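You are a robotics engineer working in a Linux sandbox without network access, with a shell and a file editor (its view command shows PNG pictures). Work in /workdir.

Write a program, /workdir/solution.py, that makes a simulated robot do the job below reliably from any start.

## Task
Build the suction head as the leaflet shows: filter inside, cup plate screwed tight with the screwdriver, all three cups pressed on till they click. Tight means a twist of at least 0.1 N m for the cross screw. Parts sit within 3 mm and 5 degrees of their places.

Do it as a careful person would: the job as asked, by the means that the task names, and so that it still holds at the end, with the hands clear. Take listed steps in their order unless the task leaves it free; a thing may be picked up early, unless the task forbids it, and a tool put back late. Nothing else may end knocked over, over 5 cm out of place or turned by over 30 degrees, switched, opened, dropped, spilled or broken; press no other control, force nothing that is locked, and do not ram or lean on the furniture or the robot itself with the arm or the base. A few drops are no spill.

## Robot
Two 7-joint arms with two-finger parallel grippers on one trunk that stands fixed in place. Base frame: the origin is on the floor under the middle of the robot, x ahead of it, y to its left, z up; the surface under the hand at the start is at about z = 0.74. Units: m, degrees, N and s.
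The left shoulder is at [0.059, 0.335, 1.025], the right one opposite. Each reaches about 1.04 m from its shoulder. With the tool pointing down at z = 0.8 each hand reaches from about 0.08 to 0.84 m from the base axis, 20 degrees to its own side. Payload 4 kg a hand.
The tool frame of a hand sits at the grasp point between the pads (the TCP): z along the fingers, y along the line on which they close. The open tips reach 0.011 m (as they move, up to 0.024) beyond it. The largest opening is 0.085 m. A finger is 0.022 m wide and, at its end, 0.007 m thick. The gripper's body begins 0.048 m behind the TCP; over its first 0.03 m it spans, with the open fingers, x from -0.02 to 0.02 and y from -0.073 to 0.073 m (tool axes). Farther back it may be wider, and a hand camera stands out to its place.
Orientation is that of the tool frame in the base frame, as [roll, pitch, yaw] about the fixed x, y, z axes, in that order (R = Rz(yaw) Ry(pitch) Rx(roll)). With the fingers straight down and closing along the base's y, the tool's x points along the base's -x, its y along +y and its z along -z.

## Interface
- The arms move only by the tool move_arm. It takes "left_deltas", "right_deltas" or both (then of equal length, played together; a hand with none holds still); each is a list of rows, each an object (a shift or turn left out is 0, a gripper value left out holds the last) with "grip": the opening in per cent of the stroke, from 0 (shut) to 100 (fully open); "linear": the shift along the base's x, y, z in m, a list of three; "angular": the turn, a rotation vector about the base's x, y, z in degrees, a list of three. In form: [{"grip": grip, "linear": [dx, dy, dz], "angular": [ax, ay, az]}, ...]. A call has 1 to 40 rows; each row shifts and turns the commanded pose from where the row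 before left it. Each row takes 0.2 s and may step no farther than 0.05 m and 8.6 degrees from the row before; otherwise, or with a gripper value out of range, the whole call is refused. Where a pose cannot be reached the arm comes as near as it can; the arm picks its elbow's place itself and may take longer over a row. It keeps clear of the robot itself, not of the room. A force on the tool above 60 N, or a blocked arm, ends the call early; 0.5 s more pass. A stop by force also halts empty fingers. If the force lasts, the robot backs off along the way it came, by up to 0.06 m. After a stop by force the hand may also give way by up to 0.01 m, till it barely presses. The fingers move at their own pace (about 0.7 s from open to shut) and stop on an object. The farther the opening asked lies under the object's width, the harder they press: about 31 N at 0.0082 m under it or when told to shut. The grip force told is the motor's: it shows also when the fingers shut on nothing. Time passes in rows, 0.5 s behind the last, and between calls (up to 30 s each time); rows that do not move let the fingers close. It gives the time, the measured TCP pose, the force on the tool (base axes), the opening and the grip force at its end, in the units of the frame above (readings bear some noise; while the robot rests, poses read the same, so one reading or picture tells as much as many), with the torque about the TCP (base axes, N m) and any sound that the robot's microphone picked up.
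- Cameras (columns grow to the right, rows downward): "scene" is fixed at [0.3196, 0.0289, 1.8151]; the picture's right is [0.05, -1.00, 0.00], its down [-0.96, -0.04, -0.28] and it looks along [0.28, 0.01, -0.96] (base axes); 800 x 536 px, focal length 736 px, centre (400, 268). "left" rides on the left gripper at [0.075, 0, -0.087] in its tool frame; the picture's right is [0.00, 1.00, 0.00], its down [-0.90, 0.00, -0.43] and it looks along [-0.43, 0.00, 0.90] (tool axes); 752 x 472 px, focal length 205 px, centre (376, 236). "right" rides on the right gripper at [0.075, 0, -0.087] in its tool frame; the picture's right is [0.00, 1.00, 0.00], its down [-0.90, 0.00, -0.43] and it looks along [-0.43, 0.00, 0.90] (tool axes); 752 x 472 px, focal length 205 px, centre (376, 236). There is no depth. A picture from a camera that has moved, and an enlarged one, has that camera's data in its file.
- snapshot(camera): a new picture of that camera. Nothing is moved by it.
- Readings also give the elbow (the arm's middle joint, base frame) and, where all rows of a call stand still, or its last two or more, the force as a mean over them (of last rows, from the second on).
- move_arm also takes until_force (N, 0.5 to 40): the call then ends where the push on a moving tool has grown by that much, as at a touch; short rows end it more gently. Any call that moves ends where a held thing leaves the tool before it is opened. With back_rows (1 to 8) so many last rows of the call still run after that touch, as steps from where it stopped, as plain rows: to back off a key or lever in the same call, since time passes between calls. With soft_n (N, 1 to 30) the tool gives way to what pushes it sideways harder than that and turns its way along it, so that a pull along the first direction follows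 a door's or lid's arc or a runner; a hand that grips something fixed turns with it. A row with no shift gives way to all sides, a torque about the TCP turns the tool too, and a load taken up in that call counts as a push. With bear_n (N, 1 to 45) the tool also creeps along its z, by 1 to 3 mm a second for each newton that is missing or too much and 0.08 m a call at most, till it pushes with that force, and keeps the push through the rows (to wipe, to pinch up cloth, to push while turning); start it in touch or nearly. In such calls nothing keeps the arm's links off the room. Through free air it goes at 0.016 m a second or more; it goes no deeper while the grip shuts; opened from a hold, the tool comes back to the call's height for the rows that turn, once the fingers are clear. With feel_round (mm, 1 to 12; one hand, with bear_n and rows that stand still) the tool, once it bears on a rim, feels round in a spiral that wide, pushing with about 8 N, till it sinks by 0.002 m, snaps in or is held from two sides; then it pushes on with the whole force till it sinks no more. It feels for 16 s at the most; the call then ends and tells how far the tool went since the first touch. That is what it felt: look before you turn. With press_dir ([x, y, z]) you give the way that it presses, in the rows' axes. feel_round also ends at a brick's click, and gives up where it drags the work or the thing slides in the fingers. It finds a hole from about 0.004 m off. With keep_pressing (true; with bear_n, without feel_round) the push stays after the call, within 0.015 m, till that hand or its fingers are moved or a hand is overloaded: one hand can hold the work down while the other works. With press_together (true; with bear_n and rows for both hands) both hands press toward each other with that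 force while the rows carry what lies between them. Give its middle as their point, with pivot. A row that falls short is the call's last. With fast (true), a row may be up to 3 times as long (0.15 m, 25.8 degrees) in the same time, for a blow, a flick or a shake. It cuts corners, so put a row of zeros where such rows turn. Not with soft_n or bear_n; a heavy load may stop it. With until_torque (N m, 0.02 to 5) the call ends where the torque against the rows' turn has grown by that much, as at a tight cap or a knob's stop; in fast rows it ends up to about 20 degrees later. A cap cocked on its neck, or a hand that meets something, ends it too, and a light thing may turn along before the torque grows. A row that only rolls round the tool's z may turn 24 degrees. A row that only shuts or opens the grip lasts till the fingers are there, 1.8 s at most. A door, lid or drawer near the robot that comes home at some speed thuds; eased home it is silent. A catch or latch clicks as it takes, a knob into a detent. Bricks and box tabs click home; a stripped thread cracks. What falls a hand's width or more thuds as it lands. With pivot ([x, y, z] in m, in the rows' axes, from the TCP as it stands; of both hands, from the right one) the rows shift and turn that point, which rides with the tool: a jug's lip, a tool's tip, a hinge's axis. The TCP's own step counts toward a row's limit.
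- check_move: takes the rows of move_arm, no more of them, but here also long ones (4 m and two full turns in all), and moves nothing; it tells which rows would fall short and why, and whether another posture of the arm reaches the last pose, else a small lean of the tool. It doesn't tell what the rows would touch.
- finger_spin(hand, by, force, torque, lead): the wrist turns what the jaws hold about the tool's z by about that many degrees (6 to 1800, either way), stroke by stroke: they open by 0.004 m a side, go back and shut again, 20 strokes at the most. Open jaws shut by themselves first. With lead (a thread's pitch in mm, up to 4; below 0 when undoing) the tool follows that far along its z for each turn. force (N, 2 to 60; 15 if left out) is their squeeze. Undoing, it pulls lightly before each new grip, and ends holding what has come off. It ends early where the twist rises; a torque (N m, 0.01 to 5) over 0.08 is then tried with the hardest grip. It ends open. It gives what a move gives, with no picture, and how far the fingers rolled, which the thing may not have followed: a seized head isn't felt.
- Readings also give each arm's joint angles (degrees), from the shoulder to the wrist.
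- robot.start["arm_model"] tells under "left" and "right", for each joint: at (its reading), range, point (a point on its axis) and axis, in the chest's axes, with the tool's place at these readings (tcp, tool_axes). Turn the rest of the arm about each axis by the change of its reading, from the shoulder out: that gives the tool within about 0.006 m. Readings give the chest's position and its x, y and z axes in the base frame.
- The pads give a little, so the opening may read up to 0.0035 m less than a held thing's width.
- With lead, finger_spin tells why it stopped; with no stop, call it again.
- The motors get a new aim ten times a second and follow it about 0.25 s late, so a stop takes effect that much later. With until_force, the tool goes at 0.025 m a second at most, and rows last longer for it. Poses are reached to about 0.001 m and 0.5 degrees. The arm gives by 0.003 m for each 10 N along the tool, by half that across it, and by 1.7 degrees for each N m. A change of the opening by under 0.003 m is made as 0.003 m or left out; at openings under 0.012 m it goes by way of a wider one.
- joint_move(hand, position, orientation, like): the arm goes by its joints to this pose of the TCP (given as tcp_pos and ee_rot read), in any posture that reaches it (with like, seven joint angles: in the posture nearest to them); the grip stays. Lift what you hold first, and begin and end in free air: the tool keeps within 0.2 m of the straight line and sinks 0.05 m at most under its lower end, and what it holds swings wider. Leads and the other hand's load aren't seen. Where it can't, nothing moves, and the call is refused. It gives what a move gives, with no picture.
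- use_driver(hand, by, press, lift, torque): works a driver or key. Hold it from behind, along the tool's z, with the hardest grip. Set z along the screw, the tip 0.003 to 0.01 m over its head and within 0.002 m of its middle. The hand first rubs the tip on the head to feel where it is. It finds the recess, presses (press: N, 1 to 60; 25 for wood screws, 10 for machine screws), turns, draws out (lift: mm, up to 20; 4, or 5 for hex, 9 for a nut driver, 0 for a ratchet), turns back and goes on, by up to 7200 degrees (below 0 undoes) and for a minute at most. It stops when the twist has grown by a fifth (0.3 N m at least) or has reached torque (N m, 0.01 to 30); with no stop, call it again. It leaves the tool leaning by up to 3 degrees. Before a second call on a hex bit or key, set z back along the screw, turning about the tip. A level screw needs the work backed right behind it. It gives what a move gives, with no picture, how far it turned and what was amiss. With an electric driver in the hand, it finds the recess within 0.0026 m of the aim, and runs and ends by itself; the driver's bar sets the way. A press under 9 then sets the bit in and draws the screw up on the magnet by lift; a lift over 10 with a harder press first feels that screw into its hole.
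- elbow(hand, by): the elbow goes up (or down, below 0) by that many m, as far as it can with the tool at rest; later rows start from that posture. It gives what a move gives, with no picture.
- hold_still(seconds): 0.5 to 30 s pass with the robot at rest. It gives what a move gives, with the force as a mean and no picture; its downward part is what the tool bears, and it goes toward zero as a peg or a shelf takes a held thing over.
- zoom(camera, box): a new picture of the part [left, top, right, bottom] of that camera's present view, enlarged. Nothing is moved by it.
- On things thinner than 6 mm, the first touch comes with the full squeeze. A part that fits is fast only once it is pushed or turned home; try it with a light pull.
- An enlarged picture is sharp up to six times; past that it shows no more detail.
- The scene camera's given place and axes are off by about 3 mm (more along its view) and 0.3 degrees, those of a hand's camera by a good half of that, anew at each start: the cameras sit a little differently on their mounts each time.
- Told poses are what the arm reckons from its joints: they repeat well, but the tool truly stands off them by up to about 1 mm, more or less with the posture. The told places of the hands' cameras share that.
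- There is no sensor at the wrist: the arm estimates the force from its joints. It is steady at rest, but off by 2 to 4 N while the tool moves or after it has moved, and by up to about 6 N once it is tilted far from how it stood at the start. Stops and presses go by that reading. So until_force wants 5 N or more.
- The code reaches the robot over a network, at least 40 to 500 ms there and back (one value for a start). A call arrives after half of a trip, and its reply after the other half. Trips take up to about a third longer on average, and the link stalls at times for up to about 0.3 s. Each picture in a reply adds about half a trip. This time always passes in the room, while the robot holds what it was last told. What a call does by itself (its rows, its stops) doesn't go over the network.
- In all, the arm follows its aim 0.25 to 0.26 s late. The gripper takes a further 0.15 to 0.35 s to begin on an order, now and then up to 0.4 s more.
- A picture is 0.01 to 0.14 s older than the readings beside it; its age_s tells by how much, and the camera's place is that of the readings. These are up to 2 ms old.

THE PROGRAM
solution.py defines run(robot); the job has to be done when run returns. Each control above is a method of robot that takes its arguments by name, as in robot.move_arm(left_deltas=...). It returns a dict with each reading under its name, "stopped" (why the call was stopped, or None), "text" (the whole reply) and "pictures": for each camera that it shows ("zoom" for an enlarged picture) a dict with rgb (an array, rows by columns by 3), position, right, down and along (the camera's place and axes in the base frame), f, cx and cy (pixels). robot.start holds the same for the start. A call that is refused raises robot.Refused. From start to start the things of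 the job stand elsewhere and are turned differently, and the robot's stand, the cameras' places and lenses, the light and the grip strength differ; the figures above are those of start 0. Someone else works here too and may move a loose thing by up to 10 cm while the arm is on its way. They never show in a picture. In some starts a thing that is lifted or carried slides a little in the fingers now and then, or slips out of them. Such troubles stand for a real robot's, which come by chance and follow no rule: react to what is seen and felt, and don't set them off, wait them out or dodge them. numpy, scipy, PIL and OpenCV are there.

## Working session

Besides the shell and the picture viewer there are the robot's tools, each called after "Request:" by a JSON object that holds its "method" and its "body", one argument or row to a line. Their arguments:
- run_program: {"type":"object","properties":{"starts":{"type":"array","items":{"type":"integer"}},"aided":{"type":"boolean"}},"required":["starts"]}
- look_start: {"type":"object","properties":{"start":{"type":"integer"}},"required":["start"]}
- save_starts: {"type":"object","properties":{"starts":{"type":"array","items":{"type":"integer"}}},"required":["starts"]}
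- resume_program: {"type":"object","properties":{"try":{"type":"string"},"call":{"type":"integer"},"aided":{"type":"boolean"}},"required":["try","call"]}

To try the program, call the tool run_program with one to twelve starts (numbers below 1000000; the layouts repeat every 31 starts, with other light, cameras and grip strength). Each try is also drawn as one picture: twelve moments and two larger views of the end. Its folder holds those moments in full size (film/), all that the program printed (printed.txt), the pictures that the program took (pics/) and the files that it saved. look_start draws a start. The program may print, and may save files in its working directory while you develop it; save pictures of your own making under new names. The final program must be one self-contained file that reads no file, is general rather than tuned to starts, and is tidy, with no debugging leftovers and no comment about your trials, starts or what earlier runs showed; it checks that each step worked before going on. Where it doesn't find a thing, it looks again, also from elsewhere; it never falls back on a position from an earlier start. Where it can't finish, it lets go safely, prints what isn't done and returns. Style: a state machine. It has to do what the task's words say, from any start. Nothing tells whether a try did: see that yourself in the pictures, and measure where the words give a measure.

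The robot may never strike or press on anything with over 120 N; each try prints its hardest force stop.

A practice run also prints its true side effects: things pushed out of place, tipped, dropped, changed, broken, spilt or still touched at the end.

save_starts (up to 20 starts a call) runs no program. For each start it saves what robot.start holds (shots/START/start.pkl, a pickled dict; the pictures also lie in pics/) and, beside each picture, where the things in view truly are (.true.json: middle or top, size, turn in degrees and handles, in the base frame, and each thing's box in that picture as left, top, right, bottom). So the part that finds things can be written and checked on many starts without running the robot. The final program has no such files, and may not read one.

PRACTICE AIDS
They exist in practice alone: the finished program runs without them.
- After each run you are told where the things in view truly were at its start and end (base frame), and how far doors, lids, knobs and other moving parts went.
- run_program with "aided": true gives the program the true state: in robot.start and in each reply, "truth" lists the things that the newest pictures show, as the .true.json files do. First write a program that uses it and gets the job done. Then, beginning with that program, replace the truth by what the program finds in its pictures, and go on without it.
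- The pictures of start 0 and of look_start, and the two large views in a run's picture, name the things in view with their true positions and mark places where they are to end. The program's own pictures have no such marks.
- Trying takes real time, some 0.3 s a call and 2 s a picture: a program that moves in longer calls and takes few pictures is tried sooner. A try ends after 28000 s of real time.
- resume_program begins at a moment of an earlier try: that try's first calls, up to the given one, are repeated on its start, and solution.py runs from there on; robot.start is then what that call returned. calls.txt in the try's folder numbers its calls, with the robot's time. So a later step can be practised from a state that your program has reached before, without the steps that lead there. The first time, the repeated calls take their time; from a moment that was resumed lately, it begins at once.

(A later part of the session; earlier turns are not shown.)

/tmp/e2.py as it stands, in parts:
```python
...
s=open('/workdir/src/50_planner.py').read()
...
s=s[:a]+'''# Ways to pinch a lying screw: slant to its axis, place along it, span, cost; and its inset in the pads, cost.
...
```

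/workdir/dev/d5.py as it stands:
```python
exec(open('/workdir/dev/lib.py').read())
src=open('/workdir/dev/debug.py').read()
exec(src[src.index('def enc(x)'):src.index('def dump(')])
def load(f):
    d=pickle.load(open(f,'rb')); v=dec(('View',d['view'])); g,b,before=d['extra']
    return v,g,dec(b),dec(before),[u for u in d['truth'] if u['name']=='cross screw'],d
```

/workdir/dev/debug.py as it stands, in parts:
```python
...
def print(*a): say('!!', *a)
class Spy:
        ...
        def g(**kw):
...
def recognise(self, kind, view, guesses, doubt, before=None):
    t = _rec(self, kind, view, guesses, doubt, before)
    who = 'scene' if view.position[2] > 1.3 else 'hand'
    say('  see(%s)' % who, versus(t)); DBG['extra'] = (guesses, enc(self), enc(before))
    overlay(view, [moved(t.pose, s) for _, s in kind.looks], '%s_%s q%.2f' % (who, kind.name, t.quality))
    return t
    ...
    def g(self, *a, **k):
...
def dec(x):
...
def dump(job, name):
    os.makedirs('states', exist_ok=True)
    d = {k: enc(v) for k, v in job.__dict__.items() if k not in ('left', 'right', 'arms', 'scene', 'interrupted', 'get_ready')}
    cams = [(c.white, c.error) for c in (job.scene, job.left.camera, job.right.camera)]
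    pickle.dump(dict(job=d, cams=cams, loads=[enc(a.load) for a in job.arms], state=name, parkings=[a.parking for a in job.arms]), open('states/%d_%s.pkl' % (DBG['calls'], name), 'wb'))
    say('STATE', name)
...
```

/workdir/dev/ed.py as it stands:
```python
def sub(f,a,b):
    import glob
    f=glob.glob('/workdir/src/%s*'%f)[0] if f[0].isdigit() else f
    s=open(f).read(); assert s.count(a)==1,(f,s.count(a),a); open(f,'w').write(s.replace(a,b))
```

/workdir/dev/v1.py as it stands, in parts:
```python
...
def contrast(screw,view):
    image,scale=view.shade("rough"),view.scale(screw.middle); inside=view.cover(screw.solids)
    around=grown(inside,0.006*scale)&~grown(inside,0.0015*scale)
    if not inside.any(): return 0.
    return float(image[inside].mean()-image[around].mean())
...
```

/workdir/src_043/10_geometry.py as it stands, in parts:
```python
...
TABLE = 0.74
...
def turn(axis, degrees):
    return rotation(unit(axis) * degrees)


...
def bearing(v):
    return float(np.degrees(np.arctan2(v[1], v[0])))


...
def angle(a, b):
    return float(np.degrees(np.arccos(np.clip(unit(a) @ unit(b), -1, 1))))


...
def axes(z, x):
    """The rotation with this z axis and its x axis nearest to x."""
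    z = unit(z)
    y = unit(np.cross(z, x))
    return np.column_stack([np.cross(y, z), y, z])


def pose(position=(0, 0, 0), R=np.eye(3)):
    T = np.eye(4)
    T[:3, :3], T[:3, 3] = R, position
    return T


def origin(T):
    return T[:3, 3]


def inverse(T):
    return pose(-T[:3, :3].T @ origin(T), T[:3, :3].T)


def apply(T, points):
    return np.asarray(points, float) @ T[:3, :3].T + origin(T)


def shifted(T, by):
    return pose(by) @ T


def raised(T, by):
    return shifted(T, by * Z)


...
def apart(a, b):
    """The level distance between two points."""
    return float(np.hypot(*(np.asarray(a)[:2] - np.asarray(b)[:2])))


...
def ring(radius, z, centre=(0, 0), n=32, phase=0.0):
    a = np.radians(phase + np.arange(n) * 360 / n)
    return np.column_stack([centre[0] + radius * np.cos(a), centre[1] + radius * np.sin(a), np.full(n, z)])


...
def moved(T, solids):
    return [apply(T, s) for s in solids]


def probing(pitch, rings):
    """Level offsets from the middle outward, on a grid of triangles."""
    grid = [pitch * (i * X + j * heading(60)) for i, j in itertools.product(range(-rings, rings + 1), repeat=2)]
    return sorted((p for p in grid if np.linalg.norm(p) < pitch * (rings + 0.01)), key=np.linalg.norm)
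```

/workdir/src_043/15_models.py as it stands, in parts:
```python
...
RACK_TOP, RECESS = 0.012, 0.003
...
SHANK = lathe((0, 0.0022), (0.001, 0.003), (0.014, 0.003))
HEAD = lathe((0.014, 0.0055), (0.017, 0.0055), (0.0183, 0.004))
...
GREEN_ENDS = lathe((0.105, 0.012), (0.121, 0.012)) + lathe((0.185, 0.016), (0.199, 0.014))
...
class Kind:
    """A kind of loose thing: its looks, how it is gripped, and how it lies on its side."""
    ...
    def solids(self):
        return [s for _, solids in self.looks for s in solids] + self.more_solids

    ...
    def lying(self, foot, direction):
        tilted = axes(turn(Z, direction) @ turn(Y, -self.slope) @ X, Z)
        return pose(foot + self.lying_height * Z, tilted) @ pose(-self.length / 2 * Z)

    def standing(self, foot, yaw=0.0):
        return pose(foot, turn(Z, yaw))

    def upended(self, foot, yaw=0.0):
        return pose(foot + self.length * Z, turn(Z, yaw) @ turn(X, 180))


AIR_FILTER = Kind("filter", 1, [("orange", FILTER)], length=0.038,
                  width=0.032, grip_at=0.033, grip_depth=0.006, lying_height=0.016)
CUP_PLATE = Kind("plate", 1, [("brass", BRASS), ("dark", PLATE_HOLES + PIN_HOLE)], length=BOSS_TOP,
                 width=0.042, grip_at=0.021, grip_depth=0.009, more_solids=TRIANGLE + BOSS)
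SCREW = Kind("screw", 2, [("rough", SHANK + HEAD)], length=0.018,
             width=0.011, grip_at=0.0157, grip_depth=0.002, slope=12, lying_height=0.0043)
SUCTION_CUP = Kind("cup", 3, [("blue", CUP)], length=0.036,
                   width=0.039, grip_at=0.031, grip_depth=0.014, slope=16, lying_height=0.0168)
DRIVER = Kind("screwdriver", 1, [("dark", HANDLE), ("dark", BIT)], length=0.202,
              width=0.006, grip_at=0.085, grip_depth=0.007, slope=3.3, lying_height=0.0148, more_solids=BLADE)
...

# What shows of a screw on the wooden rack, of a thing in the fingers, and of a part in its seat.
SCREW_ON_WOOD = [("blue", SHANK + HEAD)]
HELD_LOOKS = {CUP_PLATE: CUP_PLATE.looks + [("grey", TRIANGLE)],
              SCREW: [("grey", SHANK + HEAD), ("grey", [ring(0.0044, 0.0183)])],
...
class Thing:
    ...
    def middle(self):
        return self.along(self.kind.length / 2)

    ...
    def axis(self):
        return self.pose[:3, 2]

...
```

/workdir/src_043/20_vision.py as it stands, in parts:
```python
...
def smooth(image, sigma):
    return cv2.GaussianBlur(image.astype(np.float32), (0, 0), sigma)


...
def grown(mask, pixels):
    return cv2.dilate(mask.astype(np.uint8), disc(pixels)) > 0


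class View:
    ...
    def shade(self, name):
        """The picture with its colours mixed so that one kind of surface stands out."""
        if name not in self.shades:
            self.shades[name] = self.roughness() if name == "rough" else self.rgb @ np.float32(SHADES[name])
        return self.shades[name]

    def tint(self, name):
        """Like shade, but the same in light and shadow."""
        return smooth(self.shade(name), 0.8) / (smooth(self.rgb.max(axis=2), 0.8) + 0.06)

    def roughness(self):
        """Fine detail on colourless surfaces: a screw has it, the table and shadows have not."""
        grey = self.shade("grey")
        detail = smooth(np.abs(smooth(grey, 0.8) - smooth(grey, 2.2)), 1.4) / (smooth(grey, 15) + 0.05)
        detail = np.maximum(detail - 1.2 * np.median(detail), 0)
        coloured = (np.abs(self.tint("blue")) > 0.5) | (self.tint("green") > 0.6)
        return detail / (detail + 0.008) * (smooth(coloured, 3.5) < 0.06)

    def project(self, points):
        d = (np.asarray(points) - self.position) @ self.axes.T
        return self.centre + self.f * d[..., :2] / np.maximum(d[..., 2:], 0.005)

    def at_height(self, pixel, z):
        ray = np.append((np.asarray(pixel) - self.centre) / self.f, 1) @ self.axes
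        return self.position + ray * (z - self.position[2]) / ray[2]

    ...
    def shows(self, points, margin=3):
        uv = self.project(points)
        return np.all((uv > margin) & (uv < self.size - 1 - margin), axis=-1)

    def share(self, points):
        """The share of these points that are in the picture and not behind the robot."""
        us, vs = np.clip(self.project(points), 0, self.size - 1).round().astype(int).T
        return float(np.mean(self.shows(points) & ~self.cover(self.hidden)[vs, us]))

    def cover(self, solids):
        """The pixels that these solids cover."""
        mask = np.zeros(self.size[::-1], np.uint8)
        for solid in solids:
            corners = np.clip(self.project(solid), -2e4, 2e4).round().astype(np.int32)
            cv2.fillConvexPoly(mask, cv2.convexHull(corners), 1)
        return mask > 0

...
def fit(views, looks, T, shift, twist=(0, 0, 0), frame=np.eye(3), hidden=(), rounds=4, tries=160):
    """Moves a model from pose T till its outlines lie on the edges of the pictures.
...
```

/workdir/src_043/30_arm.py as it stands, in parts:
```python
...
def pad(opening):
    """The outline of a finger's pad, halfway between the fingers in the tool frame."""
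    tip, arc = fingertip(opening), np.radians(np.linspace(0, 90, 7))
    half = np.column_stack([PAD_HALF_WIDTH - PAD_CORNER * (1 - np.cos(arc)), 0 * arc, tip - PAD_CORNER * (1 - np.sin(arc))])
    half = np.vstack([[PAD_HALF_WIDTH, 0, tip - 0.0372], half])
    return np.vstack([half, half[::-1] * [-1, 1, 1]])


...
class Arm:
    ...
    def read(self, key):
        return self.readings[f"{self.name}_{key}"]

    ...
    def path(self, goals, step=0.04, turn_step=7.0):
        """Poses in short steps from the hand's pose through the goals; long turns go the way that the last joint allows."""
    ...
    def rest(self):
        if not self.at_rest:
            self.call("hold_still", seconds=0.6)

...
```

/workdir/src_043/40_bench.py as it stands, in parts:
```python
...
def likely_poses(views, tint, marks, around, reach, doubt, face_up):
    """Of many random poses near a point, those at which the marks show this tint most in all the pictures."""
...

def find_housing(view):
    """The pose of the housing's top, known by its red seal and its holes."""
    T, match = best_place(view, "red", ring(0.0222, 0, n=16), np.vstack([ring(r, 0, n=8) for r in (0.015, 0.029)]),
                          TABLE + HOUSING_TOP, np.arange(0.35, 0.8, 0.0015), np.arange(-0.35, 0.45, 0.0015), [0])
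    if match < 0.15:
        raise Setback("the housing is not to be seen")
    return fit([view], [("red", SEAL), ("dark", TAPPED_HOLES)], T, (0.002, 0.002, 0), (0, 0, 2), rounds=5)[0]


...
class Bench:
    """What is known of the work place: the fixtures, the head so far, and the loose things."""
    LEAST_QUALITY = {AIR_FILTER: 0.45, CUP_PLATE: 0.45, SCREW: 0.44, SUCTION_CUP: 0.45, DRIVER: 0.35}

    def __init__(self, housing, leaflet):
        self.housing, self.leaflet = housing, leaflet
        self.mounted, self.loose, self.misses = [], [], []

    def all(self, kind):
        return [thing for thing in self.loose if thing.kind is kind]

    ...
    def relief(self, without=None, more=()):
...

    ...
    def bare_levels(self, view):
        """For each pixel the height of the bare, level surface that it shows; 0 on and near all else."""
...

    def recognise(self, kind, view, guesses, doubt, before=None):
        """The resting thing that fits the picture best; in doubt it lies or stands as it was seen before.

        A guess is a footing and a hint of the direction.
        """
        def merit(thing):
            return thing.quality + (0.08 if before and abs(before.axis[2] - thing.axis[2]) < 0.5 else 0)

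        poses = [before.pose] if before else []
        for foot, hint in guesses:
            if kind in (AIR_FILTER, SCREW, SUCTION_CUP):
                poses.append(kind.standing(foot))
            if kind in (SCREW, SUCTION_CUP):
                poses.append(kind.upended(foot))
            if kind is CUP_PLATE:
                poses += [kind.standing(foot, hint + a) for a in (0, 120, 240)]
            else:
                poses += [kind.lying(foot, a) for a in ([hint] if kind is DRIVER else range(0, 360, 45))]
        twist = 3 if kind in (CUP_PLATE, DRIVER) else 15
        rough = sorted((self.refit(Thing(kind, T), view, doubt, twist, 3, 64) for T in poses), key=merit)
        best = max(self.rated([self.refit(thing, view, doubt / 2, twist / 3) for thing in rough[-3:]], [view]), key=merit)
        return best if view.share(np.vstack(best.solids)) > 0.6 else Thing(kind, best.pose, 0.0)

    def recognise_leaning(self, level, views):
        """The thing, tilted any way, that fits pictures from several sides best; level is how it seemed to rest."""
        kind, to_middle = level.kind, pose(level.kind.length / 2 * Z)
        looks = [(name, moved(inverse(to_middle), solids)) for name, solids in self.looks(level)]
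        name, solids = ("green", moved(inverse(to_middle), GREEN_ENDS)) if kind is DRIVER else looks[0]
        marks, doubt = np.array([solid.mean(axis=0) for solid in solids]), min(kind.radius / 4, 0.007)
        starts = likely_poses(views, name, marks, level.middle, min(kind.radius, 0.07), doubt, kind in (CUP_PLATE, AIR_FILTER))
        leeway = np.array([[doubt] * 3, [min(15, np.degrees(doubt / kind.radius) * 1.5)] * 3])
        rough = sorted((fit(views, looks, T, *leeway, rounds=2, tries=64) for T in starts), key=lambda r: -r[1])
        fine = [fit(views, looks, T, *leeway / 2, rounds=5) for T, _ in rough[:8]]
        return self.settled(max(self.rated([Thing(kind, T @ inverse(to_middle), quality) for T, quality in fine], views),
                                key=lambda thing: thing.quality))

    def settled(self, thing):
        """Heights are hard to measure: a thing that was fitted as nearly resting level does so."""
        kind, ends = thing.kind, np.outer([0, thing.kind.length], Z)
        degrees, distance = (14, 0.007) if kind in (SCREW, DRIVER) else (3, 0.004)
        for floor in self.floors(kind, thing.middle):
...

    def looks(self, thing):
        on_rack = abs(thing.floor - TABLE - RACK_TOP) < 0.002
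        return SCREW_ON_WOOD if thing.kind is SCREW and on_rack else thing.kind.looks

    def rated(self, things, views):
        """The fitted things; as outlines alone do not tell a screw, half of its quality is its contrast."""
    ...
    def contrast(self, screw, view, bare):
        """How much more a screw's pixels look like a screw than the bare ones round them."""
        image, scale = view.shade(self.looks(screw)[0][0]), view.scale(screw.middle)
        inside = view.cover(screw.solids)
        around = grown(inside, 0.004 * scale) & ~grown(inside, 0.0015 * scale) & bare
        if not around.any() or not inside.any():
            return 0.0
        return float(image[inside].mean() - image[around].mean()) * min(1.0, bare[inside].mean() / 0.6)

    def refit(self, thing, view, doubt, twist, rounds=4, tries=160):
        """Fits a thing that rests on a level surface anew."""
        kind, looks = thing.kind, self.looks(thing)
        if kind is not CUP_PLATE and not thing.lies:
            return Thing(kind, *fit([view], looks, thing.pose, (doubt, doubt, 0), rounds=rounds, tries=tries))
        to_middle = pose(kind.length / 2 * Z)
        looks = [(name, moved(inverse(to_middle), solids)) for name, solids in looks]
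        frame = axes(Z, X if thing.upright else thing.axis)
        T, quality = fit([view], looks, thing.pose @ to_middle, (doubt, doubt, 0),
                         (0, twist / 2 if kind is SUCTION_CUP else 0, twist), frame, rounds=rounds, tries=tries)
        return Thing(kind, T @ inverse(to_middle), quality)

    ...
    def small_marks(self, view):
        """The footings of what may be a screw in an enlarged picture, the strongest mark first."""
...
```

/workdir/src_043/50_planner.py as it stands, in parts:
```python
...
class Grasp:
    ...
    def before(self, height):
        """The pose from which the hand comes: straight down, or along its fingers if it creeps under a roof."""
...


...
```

View /workdir/v/a.png

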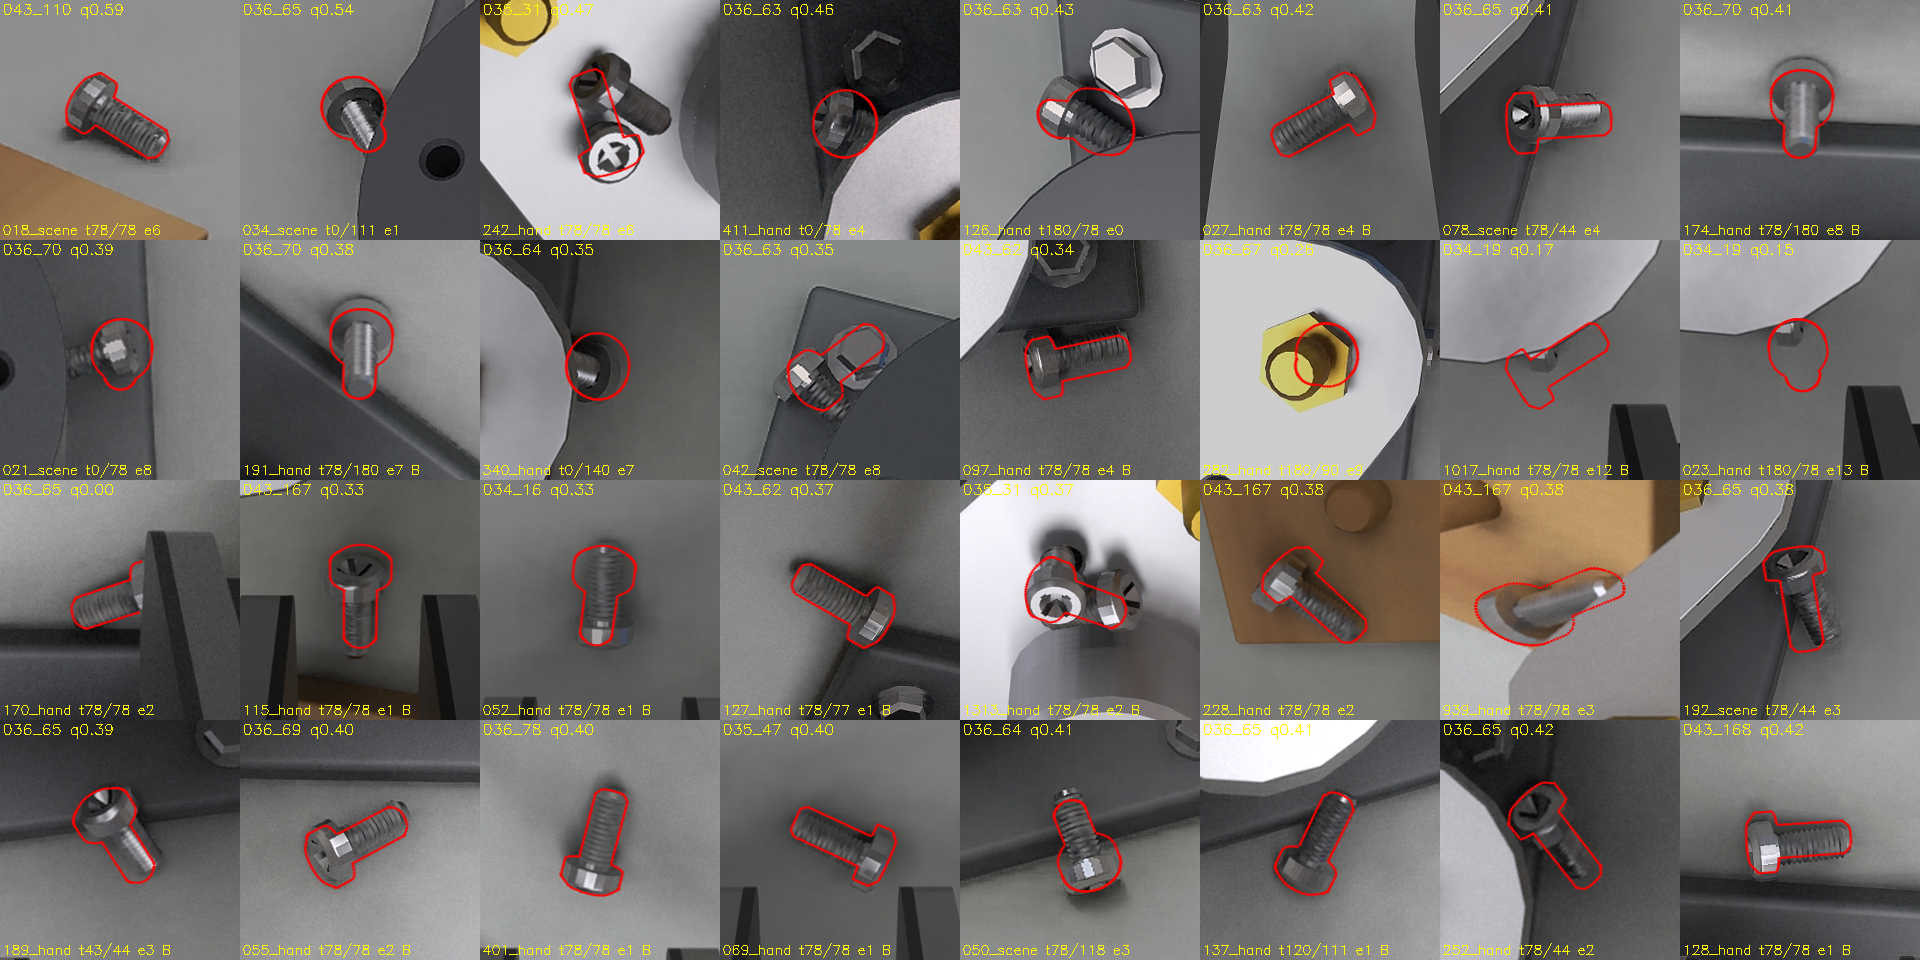

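```bash
cd /workdir; cat dev/ed.py; python3 - <<'EOF'
exec(open('/workdir/dev/ed.py').read())
sub('15','''SCREW = Kind("screw", 2, [("rough", SHANK + HEAD)], length=0.018,''','''SCREW = Kind("screw", 2, [("rough", SHANK + HEAD), ("grey", SHANK + HEAD)], length=0.018,''')
sub('15','''        return [s for _, solids in self.looks for s in solids] + self.more_solids''','''        return list({id(s): s for _, solids in self.looks for s in solids}.values()) + self.more_solids''')
sub('15','''# What shows of a screw on the wooden rack, of a thing in the fingers, and of a part in its seat.
SCREW_ON_WOOD = [("blue", SHANK + HEAD)]
''','''# What shows of a thing in the fingers, and of a part in its seat.
''')
sub('20','''        """Fine detail on colourless surfaces: a screw has it, the table and shadows have not."""
        grey = self.shade("grey")
        detail = smooth(np.abs(smooth(grey, 0.8) - smooth(grey, 2.2)), 1.4) / (smooth(grey, 15) + 0.05)
        detail = np.maximum(detail - 1.2 * np.median(detail), 0)
        coloured = (np.abs(self.tint("blue")) > 0.5) | (self.tint("green") > 0.6)
        return detail / (detail + 0.008) * (smooth(coloured, 3.5) < 0.06)
''','''        """Fine detail that runs both ways: a screw has it; bare surfaces, shadows and straight edges have not."""
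        down, across = np.gradient(smooth(self.shade("grey"), 1.1) - smooth(self.shade("grey"), 2.7))
        a, b, c = (smooth(product, 2) for product in (across * across, across * down, down * down))
        mean, spread = (a + c) / 2, np.hypot((a - c) / 2, b)
        detail = np.sqrt(np.maximum(mean - spread, 0)) - 0.1 * np.sqrt(mean + spread)
        detail = np.maximum(detail - 1.3 * np.median(detail), 0)
        return detail / (detail + 0.0006) * ~self.cover(self.hidden)
''')
sub('40','''def find_housing(view):''','''def onto_roughness(screw, view, reach):
    """The screw, slid level to where it covers the most roughness; that amount is its quality."""
    scale, inside = view.scale(screw.middle), view.cover(screw.solids).astype(np.uint8)
    if not inside.any():
        return Thing(SCREW, screw.pose, 0.0)
    (u, v, width, height), r = cv2.boundingRect(inside), int(reach * scale)
    image = np.pad(view.shade("rough"), r)[v:v + height + 2 * r, u:u + width + 2 * r] - np.float32(0.45)
    sums = cv2.matchTemplate(image, np.float32(inside[v:v + height, u:u + width]), cv2.TM_CCORR)
    _, most, _, pixel = cv2.minMaxLoc(sums)
    there = view.at_height(view.project(screw.middle) + pixel - r, screw.middle[2])
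    return Thing(SCREW, shifted(screw.pose, there - screw.middle), most / (6e-5 * scale ** 2))


def find_housing(view):''')
sub('40','''range(0, 360, 45))]
        twist = 3 if kind in (CUP_PLATE, DRIVER) else 15
        rough = sorted((self.refit(Thing(kind, T), view, doubt, twist, 3, 64) for T in poses), key=merit)
        best = max(self.rated([self.refit(thing, view, doubt / 2, twist / 3) for thing in rough[-3:]], [view]), key=merit)
''','''range(0, 360, 20 if kind is SCREW else 45))]
        if kind is SCREW:
            rough = sorted((onto_roughness(Thing(kind, T), view, 0.008) for T in poses), key=merit)
            fine = [self.refit(screw, view, 0.001, 7, 3, 100) for screw in rough[-6:]]
        else:
            twist = 3 if kind in (CUP_PLATE, DRIVER) else 15
            rough = sorted((self.refit(Thing(kind, T), view, doubt, twist, 3, 64) for T in poses), key=merit)
            fine = [self.refit(thing, view, doubt / 2, twist / 3) for thing in rough[-3:]]
        best = max(self.rated(fine, [view]), key=merit)
''')
sub('40','''    def looks(self, thing):
        on_rack = abs(thing.floor - TABLE - RACK_TOP) < 0.002
        return SCREW_ON_WOOD if thing.kind is SCREW and on_rack else thing.kind.looks

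''','')
sub('40','''in self.looks(level)]''','''in kind.looks]''')
sub('40','''        kind, looks = thing.kind, self.looks(thing)''','''        kind, looks = thing.kind, thing.kind.looks''')
sub('40','''        """How much more a screw's pixels look like a screw than the bare ones round them."""
        image, scale = view.shade(self.looks(screw)[0][0]), view.scale(screw.middle)
        inside = view.cover(screw.solids)
        around = grown(inside, 0.004 * scale) & ~grown(inside, 0.0015 * scale) & bare
        if not around.any() or not inside.any():
            return 0.0
        return float(image[inside].mean() - image[around].mean()) * min(1.0, bare[inside].mean() / 0.6)
''','''        """How much rougher a screw's pixels are than those round them; it counts less in front of known things."""
        image, scale, inside = view.shade("rough"), view.scale(screw.middle), view.cover(screw.solids)
        if not inside.any():
            return 0.0
        around = grown(inside, 0.006 * scale) & ~grown(inside, 0.0015 * scale)
        return float(image[inside].mean() - image[around].mean()) * min(1.0, 0.5 + bare[inside].mean())
''')
EOF
export OMP_NUM_THREADS=1 OPENBLAS_NUM_THREADS=1; python3 dev/d20.py - s1
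cat > dev/v2.py <<'EOF'
W=eval(sys.argv[3])
def rated(self, things, views):
    grounds = [(view, self.bare_levels(view) > 0) for view in views]
    return [Thing(SCREW, t.pose, W[0]*t.quality + np.mean([W[1]*self.contrast(t, *g)+W[2]*onto_roughness(t,g[0],0).quality for g in grounds])) for t in things]
Bench.rated=rated
EOF
python3 dev/d20.py dev/v2.py s2 "(0.45,0.35,0.2)"; python3 dev/d20.py dev/v2.py s3 "(0.6,0.3,0.1)"
```

```text
def sub(f,a,b):
    import glob
    f=glob.glob('/workdir/src/%s*'%f)[0] if f[0].isdigit() else f
    s=open(f).read(); assert s.count(a)==1,(f,s.count(a),a); open(f,'w').write(s.replace(a,b))
s1 100s
easy fitted 68/70 q ok [0.32 0.45 0.49 0.53 0.57] q bad [0.56 0.44]
hard fitted 89/109 q ok [0.28 0.4  0.43 0.48 0.54] q bad [0.55 0.54 0.54 0.52 0.51 0.5  0.48 0.41 0.41 0.39]
top [0.19 0.24 0.29 0.31 0.34 0.47]
rest [0.13 0.19 0.23 0.29 0.31 0.34]
thr 0.28 [np.int64(68), np.int64(89)]; thr 0.31 [np.int64(68), np.int64(87)]; thr 0.37 [np.int64(67), np.int64(87)]; 
err [1.45 1.87 2.41] upended [(0, np.float64(0.32)), (0, np.float64(0.33)), (1, np.float64(0.54)), (0, np.float64(0.51)), (1, np.float64(0.28)), (0, np.float64(0.31)), (1, np.float64(0.49)), (0, np.float64(0.48)), (0, np.float64(0.5)), (1, np.float64(0.61)), (1, np.float64(0.47)), (1, np.float64(0.32))]
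s2 101s
easy fitted 69/70 q ok [0.24 0.41 0.49 0.54 0.63] q bad [0.68]
hard fitted 88/109 q ok [0.2  0.39 0.44 0.53 0.6 ] q bad [0.61 0.57 0.55 0.54 0.54 0.53 0.51 0.51 0.49 0.48]
top [0.04 0.13 0.25 0.29 0.32 0.45]
rest [-0.05  0.07  0.17  0.22  0.28  0.39]
thr 0.21 [np.int64(69), np.int64(87)]; thr 0.31 [np.int64(68), np.int64(86)]; thr 0.39 [np.int64(66), np.int64(83)]; 
err [1.45 1.89 2.39] upended [(0, np.float64(0.29)), (0, np.float64(0.31)), (1, np.float64(0.55)), (0, np.float64(0.51)), (1, np.float64(0.2)), (0, np.float64(0.38)), (1, np.float64(0.48)), (0, np.float64(0.47)), (0, np.float64(0.49)), (1, np.float64(0.68)), (1, np.float64(0.43)), (1, np.float64(0.24))]
s3 102s
easy fitted 68/70 q ok [0.28 0.42 0.45 0.5  0.56] q bad [0.58 0.45]
hard fitted 90/109 q ok [0.24 0.38 0.42 0.47 0.52] q bad [0.54 0.52 0.5  0.48 0.48 0.47 0.45 0.44 0.41 0.36]
top [0.12 0.18 0.26 0.29 0.31 0.44]
rest [0.05 0.13 0.19 0.25 0.31 0.36]
thr 0.24 [np.int64(68), np.int64(89)]; thr 0.30 [np.int64(67), np.int64(89)]; thr 0.36 [np.int64(67), np.int64(87)]; 
err [1.45 1.9  2.38] upended [(0, np.float64(0.29)), (0, np.float64(0.3)), (1, np.float64(0.52)), (0, np.float64(0.48)), (1, np.float64(0.24)), (0, np.float64(0.35)), (1, np.float64(0.46)), (0, np.float64(0.44)), (0, np.float64(0.47)), (1, np.float64(0.61)), (1, np.float64(0.44)), (1, np.float64(0.28))]
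```

```bash
cd /workdir; cat > dev/d25.py <<'EOF'
"""lean benchmark"""
exec(open('/workdir/dev/d5.py').read())
cv2.setNumThreads(1)
if sys.argv[1]!='-': exec(open(sys.argv[1]).read())
L='/workdir/dev/lean_list.pkl'
if not os.path.exists(L):
    groups=[]
    for run in sorted(glob.glob('/workdir/runs/0[34]*')):
        last=None
        for f in sorted(glob.glob(run+'/dbg/*lean_screw.pkl'),key=lambda f:int(os.path.basename(f).split('_')[0])):
            d=pickle.load(open(f,'rb'))
            if not d['extra']: continue
            lv=dec(d['extra'][0])
            if last is None or not np.array_equal(last,lv.pose):
                tr=[u for u in d['truth'] if u['name']=='cross screw']; u=min(tr,key=lambda u:apart(u['centre'],lv.middle),default=None); t=dec(d['extra'][2])
                groups.append(dict(fs=[],u=u,dist=apart(u['centre'],lv.middle) if u else 9,run=run,q=t.quality,e=u and np.linalg.norm(t.middle-u['centre']),tilt=angle(t.axis,Z)))
            last=lv.pose; groups[-1]['fs'].append(f)
    out=[]
    for g in groups:
        if g['dist']<0.014 and sum(o['run']==g['run'] and o['dist']<0.014 and apart(o['u']['centre'],g['u']['centre'])<0.01 for o in out)<2: out.append(g)
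    neg=sorted([g for g in groups if g['dist']>0.04],key=lambda g:-g['q'])[:20]
    pickle.dump(out+neg,open(L,'wb'))
G=pickle.load(open(L,'rb'))
def one(g):
    ds=[pickle.load(open(f,'rb')) for f in g['fs']]; views=[dec(('View',d['view'])) for d in ds]
    lv,b=dec(ds[0]['extra'][0]),dec(ds[0]['extra'][1]); t0=time.process_time()
    t=b.recognise_leaning(lv,views)
    return t.pose,t.quality,time.process_time()-t0
from multiprocessing import Pool
with Pool(2) as p: R=p.map(one,G,1)
pickle.dump(R,open('/workdir/dev/lean_%s.pkl'%sys.argv[2],'wb'))
n=m=0
for g,(T,q,cpu) in zip(G,R):
    t=Thing(SCREW,T)
    if g['dist']<0.014:
        e=np.linalg.norm(t.middle-g['u']['centre']); ok=e<0.004 and abs(angle(t.axis,Z)-g['u']['tilt'])<20; n+=ok; m+=g['e']<0.004 and abs(g['tilt']-g['u']['tilt'])<20
        print(g['fs'][0][14:-15],'tilt',g['u']['tilt'],'old q%.2f e%.0f t%.0f'%(g['q'],g['e']*1000,g['tilt']),'new q%.2f e%.0f t%.0f'%(q,e*1000,angle(t.axis,Z)),'%.0fs'%cpu,'' if ok else 'BAD')
print('ok',n,'old',m,'neg',np.sort([q for g,(T,q,c) in zip(G,R) if g['dist']>0.03]).round(2))
EOF
export OMP_NUM_THREADS=1 OPENBLAS_NUM_THREADS=1; timeout 570 python3 dev/d25.py - s1
```

```text
(no output)
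```

```bash
cd /workdir; python3 -c "
import pickle;G=pickle.load(open('dev/lean_list.pkl','rb'));print(len(G))"; export OMP_NUM_THREADS=1 OPENBLAS_NUM_THREADS=1; sed -i 's/^G=pickle.load(open(L,.rb.))$/G=pickle.load(open(L,"rb")); G=G[:int(os.environ.get("N",999))]/' dev/d25.py; time N=2 python3 dev/d25.py - s1
```

```text
107
031_start12/dbg/041 tilt 78 old q0.54 e5 t84 new q0.45 e8 t148 20s BAD
031_start12/dbg/048 tilt 78 old q0.53 e5 t85 new q0.43 e8 t148 19s BAD
ok 0 old 0 neg []
real	0m20.597s
user	0m39.414s
sys	0m0.145s
```

```bash
cd /workdir; python3 - <<'EOF'
exec(open('/workdir/dev/ed.py').read())
s=open('src/40_bench.py').read()
a=s.index('    def recognise(self, kind'); b=s.index('    def refit(self')
new='''    def recognise(self, kind, view, guesses, doubt, before=None):
        """The resting thing that fits the picture best. A guess is a footing and a hint of the direction."""
        if kind is SCREW:
            return self.recognise_screw([view], [foot for foot, _ in guesses], before)
        poses = [before.pose] if before else []
        for foot, hint in guesses:
            if kind in (AIR_FILTER, SUCTION_CUP):
                poses += [kind.standing(foot)] + [kind.lying(foot, a) for a in range(0, 360, 45)]
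            if kind is SUCTION_CUP:
                poses.append(kind.upended(foot))
            if kind is CUP_PLATE:
                poses += [kind.standing(foot, hint + a) for a in (0, 120, 240)]
            if kind is DRIVER:
                poses.append(kind.lying(foot, hint))
        twist = 3 if kind in (CUP_PLATE, DRIVER) else 15
        rough = ranked([self.refit(Thing(kind, T), view, doubt, twist, 3, 64) for T in poses], before)
        best = ranked([self.refit(thing, view, doubt / 2, twist / 3) for thing in rough[:3]], before)[0]
        return best if view.share(np.vstack(best.solids)) > 0.6 else Thing(kind, best.pose, 0.0)

    def recognise_screw(self, views, feet, before=None):
        """The screw near one of the footings that fits the pictures best; from several sides it may be seen to lean."""
        def joined(screws):
            places = np.array([origin(screw.pose) for screw in screws])
            quality = np.mean([screw.quality for screw in screws]) - 15 * np.linalg.norm(places.std(axis=0))
            return Thing(SCREW, pose(places.mean(axis=0), screws[0].pose[:3, :3]), quality)

        def rated(screw, view, bare):
            screw = self.refit(onto_roughness(screw, view, 0.002), view, 0.001, 7, 3, 100)
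            leans = screw.lies and abs(angle(screw.axis, -Z) - 90 - SCREW.slope) > 1
            return Thing(SCREW, screw.pose, (screw.quality + contrast(screw, view, bare)) / 2 - 0.03 * leans)

        poses = [before.pose] if before else []
        for foot in feet:
            poses += [SCREW.standing(foot), SCREW.upended(foot)] + [SCREW.lying(foot, a) for a in range(0, 360, 20)]
            if len(views) > 1:
                poses += [SCREW.leaning(foot, a, slope) for a in range(0, 360, 20) for slope in (-50, -25, 45)]
        rough = ranked([joined([onto_roughness(Thing(SCREW, T), view, 0.009) for view in views]) for T in poses], before)
        grounds = [(view, self.bare_levels(view) > 0) for view in views]
        return ranked([joined([rated(screw, *g) for g in grounds]) for screw in rough[:6 * len(views)]], before)[0]

    def recognise_leaning(self, level, views):
        """The thing, tilted any way, that fits pictures from several sides best; level is how it seemed to rest."""
        kind, to_middle = level.kind, pose(level.kind.length / 2 * Z)
        if kind is SCREW:
            floors = set().union(*(self.floors(kind, level.middle + offset) for offset in probing(0.007, 1)))
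            return self.recognise_screw(views, [np.append(level.middle[:2], floor) for floor in floors])
        looks = [(name, moved(inverse(to_middle), solids)) for name, solids in kind.looks]
        name, solids = ("green", moved(inverse(to_middle), GREEN_ENDS)) if kind is DRIVER else looks[0]
        marks, doubt = np.array([solid.mean(axis=0) for solid in solids]), min(kind.radius / 4, 0.007)
        starts = likely_poses(views, name, marks, level.middle, min(kind.radius, 0.07), doubt, kind in (CUP_PLATE, AIR_FILTER))
        leeway = np.array([[doubt] * 3, [min(15, np.degrees(doubt / kind.radius) * 1.5)] * 3])
        rough = sorted((fit(views, looks, T, *leeway, rounds=2, tries=64) for T in starts), key=lambda r: -r[1])
        T, quality = max((fit(views, looks, T, *leeway / 2, rounds=5) for T, _ in rough[:8]), key=lambda r: r[1])
        return self.settled(Thing(kind, T @ inverse(to_middle), quality))

    def settled(self, thing):
        """Heights are hard to measure: a thing that was fitted as nearly resting level does so."""
        kind, ends = thing.kind, np.outer([0, thing.kind.length], Z)
        degrees, distance = (14, 0.007) if kind is DRIVER else (3, 0.004)
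        for floor in self.floors(kind, thing.middle):
            foot, yaw = np.append(thing.middle[:2], floor), bearing(thing.pose[:3, 0])
            for T in (kind.lying(foot, bearing(thing.axis)), kind.standing(foot, yaw), kind.upended(foot)):
                if angle(T[:3, 2], thing.axis) < degrees and np.abs(apply(T - thing.pose, ends)).max() < distance:
                    return Thing(kind, T, thing.quality)
        return thing

'''
open('src/40_bench.py','w').write(s[:a]+new+s[b:])
sub('40','''def find_housing(view):''','''def contrast(screw, view, bare):
    """How much rougher a screw's pixels are than those round them; it counts less in front of known things."""
    image, scale, inside = view.shade("rough"), view.scale(screw.middle), view.cover(screw.solids)
    if not inside.any():
        return 0.0
    around = grown(inside, 0.006 * scale) & ~grown(inside, 0.0015 * scale)
    return float(image[inside].mean() - image[around].mean()) * min(1.0, 0.5 + bare[inside].mean())


def ranked(things, before):
    """Fitted things, the best first; in doubt a thing lies or stands as it was seen before."""
    return sorted(things, key=lambda t: -t.quality - (0.08 if before and abs(before.axis[2] - t.axis[2]) < 0.5 else 0))


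def find_housing(view):''')
sub('15','''    def standing(self, foot''','''    def leaning(self, foot, direction, slope):
        T = pose(foot, axes(turn(Z, direction) @ turn(Y, -slope) @ X, Z)) @ pose(-self.length / 2 * Z)
        return raised(T, foot[2] - apply(T, np.vstack(self.solids))[:, 2].min())

    def standing(self, foot''')
sub('40','SCREW: 0.44','SCREW: 0.37')
EOF
export OMP_NUM_THREADS=1 OPENBLAS_NUM_THREADS=1; time N=6 python3 dev/d25.py - s1
```

```text
031_start12/dbg/041 tilt 78 old q0.54 e5 t84 new q0.46 e1 t78 5s 
031_start12/dbg/048 tilt 78 old q0.53 e5 t85 new q0.47 e1 t78 5s 
031_start12/dbg/113 tilt 78 old q0.40 e0 t90 new q0.38 e2 t78 5s 
031_start15/dbg/064 tilt 78 old q0.50 e1 t84 new q0.51 e1 t78 5s 
031_start15/dbg/076 tilt 78 old q0.54 e1 t75 new q0.52 e1 t78 5s 
031_start15/dbg/088 tilt 77 old q0.51 e1 t75 new q0.48 e1 t78 5s 
ok 6 old 4 neg []
real	0m15.035s
user	0m28.544s
sys	0m0.198s
```

```bash
cd /workdir; export OMP_NUM_THREADS=1 OPENBLAS_NUM_THREADS=1; timeout 570 python3 dev/d25.py - s1 | grep -v ' tilt 7[78] .*t78 [0-9]*s $'; python3 - <<'EOF'
import pickle,numpy as np
G=pickle.load(open('/workdir/dev/lean_list.pkl','rb')); R=pickle.load(open('/workdir/dev/lean_s1.pkl','rb'))
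print(np.sort([r[1] for g,r in zip(G,R) if g['dist']<0.014]).round(2))
EOF
```

```text
031_start16/dbg/118 tilt 44 old q0.41 e2 t44 new q0.36 e8 t45 5s BAD
031_start16/dbg/281 tilt 44 old q0.41 e3 t47 new q0.36 e1 t45 5s 
031_start9/dbg/041 tilt 180 old q0.55 e4 t172 new q0.37 e1 t180 5s 
031_start9/dbg/046 tilt 180 old q0.56 e3 t179 new q0.38 e1 t180 5s 
031_start9/dbg/063 tilt 180 old q0.56 e3 t179 new q0.40 e1 t180 5s 
035_start31/dbg/050 tilt 0 old q0.52 e8 t0 new q0.43 e8 t180 5s BAD
035_start36/dbg/320 tilt 78 old q0.28 e9 t50 new q0.12 e81 t140 5s BAD
035_start36/dbg/1502 tilt 78 old q0.28 e6 t156 new q0.12 e80 t0 5s BAD
036_start63/dbg/035 tilt 119 old q0.56 e3 t117 new q0.48 e1 t115 5s 
036_start63/dbg/236 tilt 119 old q0.52 e4 t119 new q0.48 e4 t78 5s BAD
036_start64/dbg/143 tilt 118 old q0.55 e2 t122 new q0.52 e3 t78 5s BAD
036_start64/dbg/341 tilt 140 old q0.52 e1 t132 new q0.48 e1 t140 5s 
036_start65/dbg/106 tilt 44 old q0.53 e3 t52 new q0.51 e1 t45 5s 
036_start65/dbg/109 tilt 44 old q0.31 e11 t142 new q0.32 e4 t45 5s 
036_start65/dbg/126 tilt 111 old q0.48 e4 t120 new q0.47 e2 t115 5s 
036_start67/dbg/310 tilt 90 old q0.57 e3 t78 new q0.57 e3 t78 5s 
036_start67/dbg/452 tilt 90 old q0.56 e3 t78 new q0.57 e3 t78 5s 
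036_start70/dbg/054 tilt 180 old q0.50 e1 t180 new q0.41 e2 t180 5s 
036_start70/dbg/162 tilt 180 old q0.50 e1 t180 new q0.39 e1 t180 5s 
043_start168/dbg/344 tilt 78 old q0.50 e0 t78 new q0.52 e8 t78 4s BAD
ok 80 old 74 neg [-0.03  0.07  0.1   0.12  0.14  0.15  0.16  0.16  0.16  0.16  0.17  0.17  0.17  0.17  0.17  0.18  0.22  0.55  0.55  0.56]
[0.12 0.12 0.32 0.36 0.36 0.37 0.37 0.38 0.38 0.38 0.39 0.4  0.41 0.43
 0.46 0.46 0.46 0.46 0.47 0.47 0.47 0.47 0.48 0.48 0.48 0.48 0.48 0.48
 0.48 0.49 0.49 0.49 0.49 0.49 0.5  0.5  0.5  0.51 0.51 0.51 0.51 0.51
 0.52 0.52 0.52 0.52 0.52 0.52 0.52 0.52 0.52 0.52 0.53 0.53 0.53 0.53
 0.53 0.53 0.53 0.54 0.54 0.54 0.54 0.54 0.54 0.54 0.55 0.55 0.55 0.55
 0.55 0.55 0.55 0.55 0.55 0.56 0.56 0.56 0.56 0.56 0.57 0.57 0.57 0.57
 0.58 0.63 0.68]
```

```bash
cd /workdir; python3 - <<'EOF'
exec(open('/workdir/dev/ed.py').read())
sub('40','''            quality = np.mean([screw.quality for screw in screws]) - 15 * np.linalg.norm(places.std(axis=0))
            return Thing(SCREW, pose(places.mean(axis=0), screws[0].pose[:3, :3]), quality)
''','''            agreement = 0.04 * (len(screws) - 1) - 15 * np.linalg.norm(places.std(axis=0))
            return Thing(SCREW, pose(places.mean(axis=0), screws[0].pose[:3, :3]), np.mean([s.quality for s in screws]) + agreement)
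''')
sub('40','''            return Thing(SCREW, screw.pose, (screw.quality + contrast(screw, view, bare)) / 2 - 0.03 * leans)
''','''            floats = all(abs(screw.floor - floor) > 0.002 for floor in self.floors(SCREW, screw.middle))
            return Thing(SCREW, screw.pose, (screw.quality + contrast(screw, view, bare)) / 2 - (0.02 if leans else 0.08 * floats))
''')
EOF
cat > dev/d26.py <<'EOF'
"""small_marks benchmark"""
exec(open('/workdir/dev/d5.py').read())
cv2.setNumThreads(1)
if sys.argv[1]!='-': exec(open(sys.argv[1]).read())
L='/workdir/dev/marks_list.pkl'
if not os.path.exists(L):
    out=[]; seen=[]
    for f in sorted(glob.glob('/workdir/runs/0[34]*/marks/*.pkl')):
        d=pickle.load(open(f,'rb')); v=dec(d['view']); b=dec(d['bench']); run=f.split('/')[3]
        tr=[u for u in d['truth'] if u['name']=='cross screw' and not(u['tilt']<20 and u['centre'][2]>0.8) and v.shows(np.array(u['centre']),25)]
        key=(run,tuple(v.position.round(2)),tuple(v.axes[2].round(2)),tuple(v.centre.round(-2)),tuple(tuple(np.round(u['centre'],2)) for u in tr))
        if key in seen: continue
        seen.append(key)
        if tr or len(seen)%6==0: out.append((f,tr))
    pickle.dump(out,open(L,'wb'))
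G=pickle.load(open(L,'rb'))
def one(g):
    f,tr=g; d=pickle.load(open(f,'rb')); v=dec(d['view']); b=dec(d['bench']); v.shades={}
    found=b.small_marks(v); ranks=[]
    for u in tr:
        c=np.array(u['centre']); px=v.project(c); sc=v.scale(c)
        hit=[i for i,p in enumerate(found) if np.linalg.norm(v.project(p+0.004*Z)-px)/sc<0.008]
        vis=v.share(c+ring(0.006,0))>0.9 and b.relief(None).shows(Thing(SCREW,SCREW.lying(c+0.006*Z,0)),v.position)
        ranks.append((hit[0] if hit else 99,vis,sc,c,c-origin(b.housing)))
    return f,ranks,len(found)
from multiprocessing import Pool
with Pool(2) as p: R=p.map(one,G,4)
pickle.dump(R,open('/workdir/dev/marks_%s.pkl'%sys.argv[2],'wb'))
A=[(r,f) for f,rs,n in R for r in rs if r[1]]
for who in (0,1):
  for nearh in (0,1):
    B=[r[0] for r,f in A if (np.abs(r[4][:2]).max()<0.085 or r[3][2]>0.75)==nearh and (pickle.load(open(f,'rb'))['view'][1]['position'][2]>1.3)==who]
    print(['hand','scene'][who],['open','near'][nearh],len(B),'rank<1',sum(b<1 for b in B),'<3',sum(b<3 for b in B),'<5',sum(b<5 for b in B),'found',sum(b<99 for b in B))
print('views',len(R),'marks per view',np.mean([min(5,n) for f,rs,n in R]).round(2))
EOF
export OMP_NUM_THREADS=1 OPENBLAS_NUM_THREADS=1; time python3 dev/d26.py - base
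```

```text
hand open 59 rank<1 25 <3 39 <5 43 found 43
hand near 119 rank<1 36 <3 49 <5 55 found 64
scene open 78 rank<1 66 <3 72 <5 72 found 72
scene near 57 rank<1 32 <3 42 <5 44 found 45
views 405 marks per view 4.0
real	0m11.537s
user	0m16.653s
sys	0m2.445s
```

```bash
cd /workdir; cat > dev/d27.py <<'EOF'
exec(open('/workdir/dev/d5.py').read())
R=pickle.load(open('/workdir/dev/marks_%s.pkl'%sys.argv[1],'rb'))
A=[(r,f) for f,rs,n in R for r in rs if r[1] and r[0]>=5]
rnd=np.random.default_rng(1); A=[A[i] for i in rnd.permutation(len(A))][:30]; tiles=[]
for r,f in A:
    d=pickle.load(open(f,'rb')); v=dec(d['view']); b=dec(d['bench']); v.shades={}
    c=v.project(r[3]); h=int(0.035*r[2])
    def crop(im):
        if im.ndim==2: im=np.dstack([im]*3)
        return cv2.resize(cv2.warpAffine(np.clip(im*255,0,255).astype(np.uint8),np.array([[1,0,h-c[0]],[0,1,h-c[1]]],float),(2*h,2*h)),(190,190))
    bare=b.bare_levels(v)>0; ro=v.shade('rough')
    t=np.hstack([crop(v.rgb[...,::-1]*0.6),crop(np.dstack([ro,ro,np.maximum(ro,0.4*~bare)]))])
    cv2.putText(t,'%s %s s%.1f r%d'%(f.split('/')[3].replace('_start','_'),f[-8:-4],r[2]/1000,r[0]),(2,14),0,0.5,(0,255,255),1); tiles.append(t)
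while len(tiles)%5: tiles.append(tiles[0]*0)
cv2.imwrite('/workdir/v/a.png',np.vstack([np.hstack(tiles[i:i+5]) for i in range(0,len(tiles),5)]))
EOF
python3 dev/d27.py base
```

```text
(no output)
```

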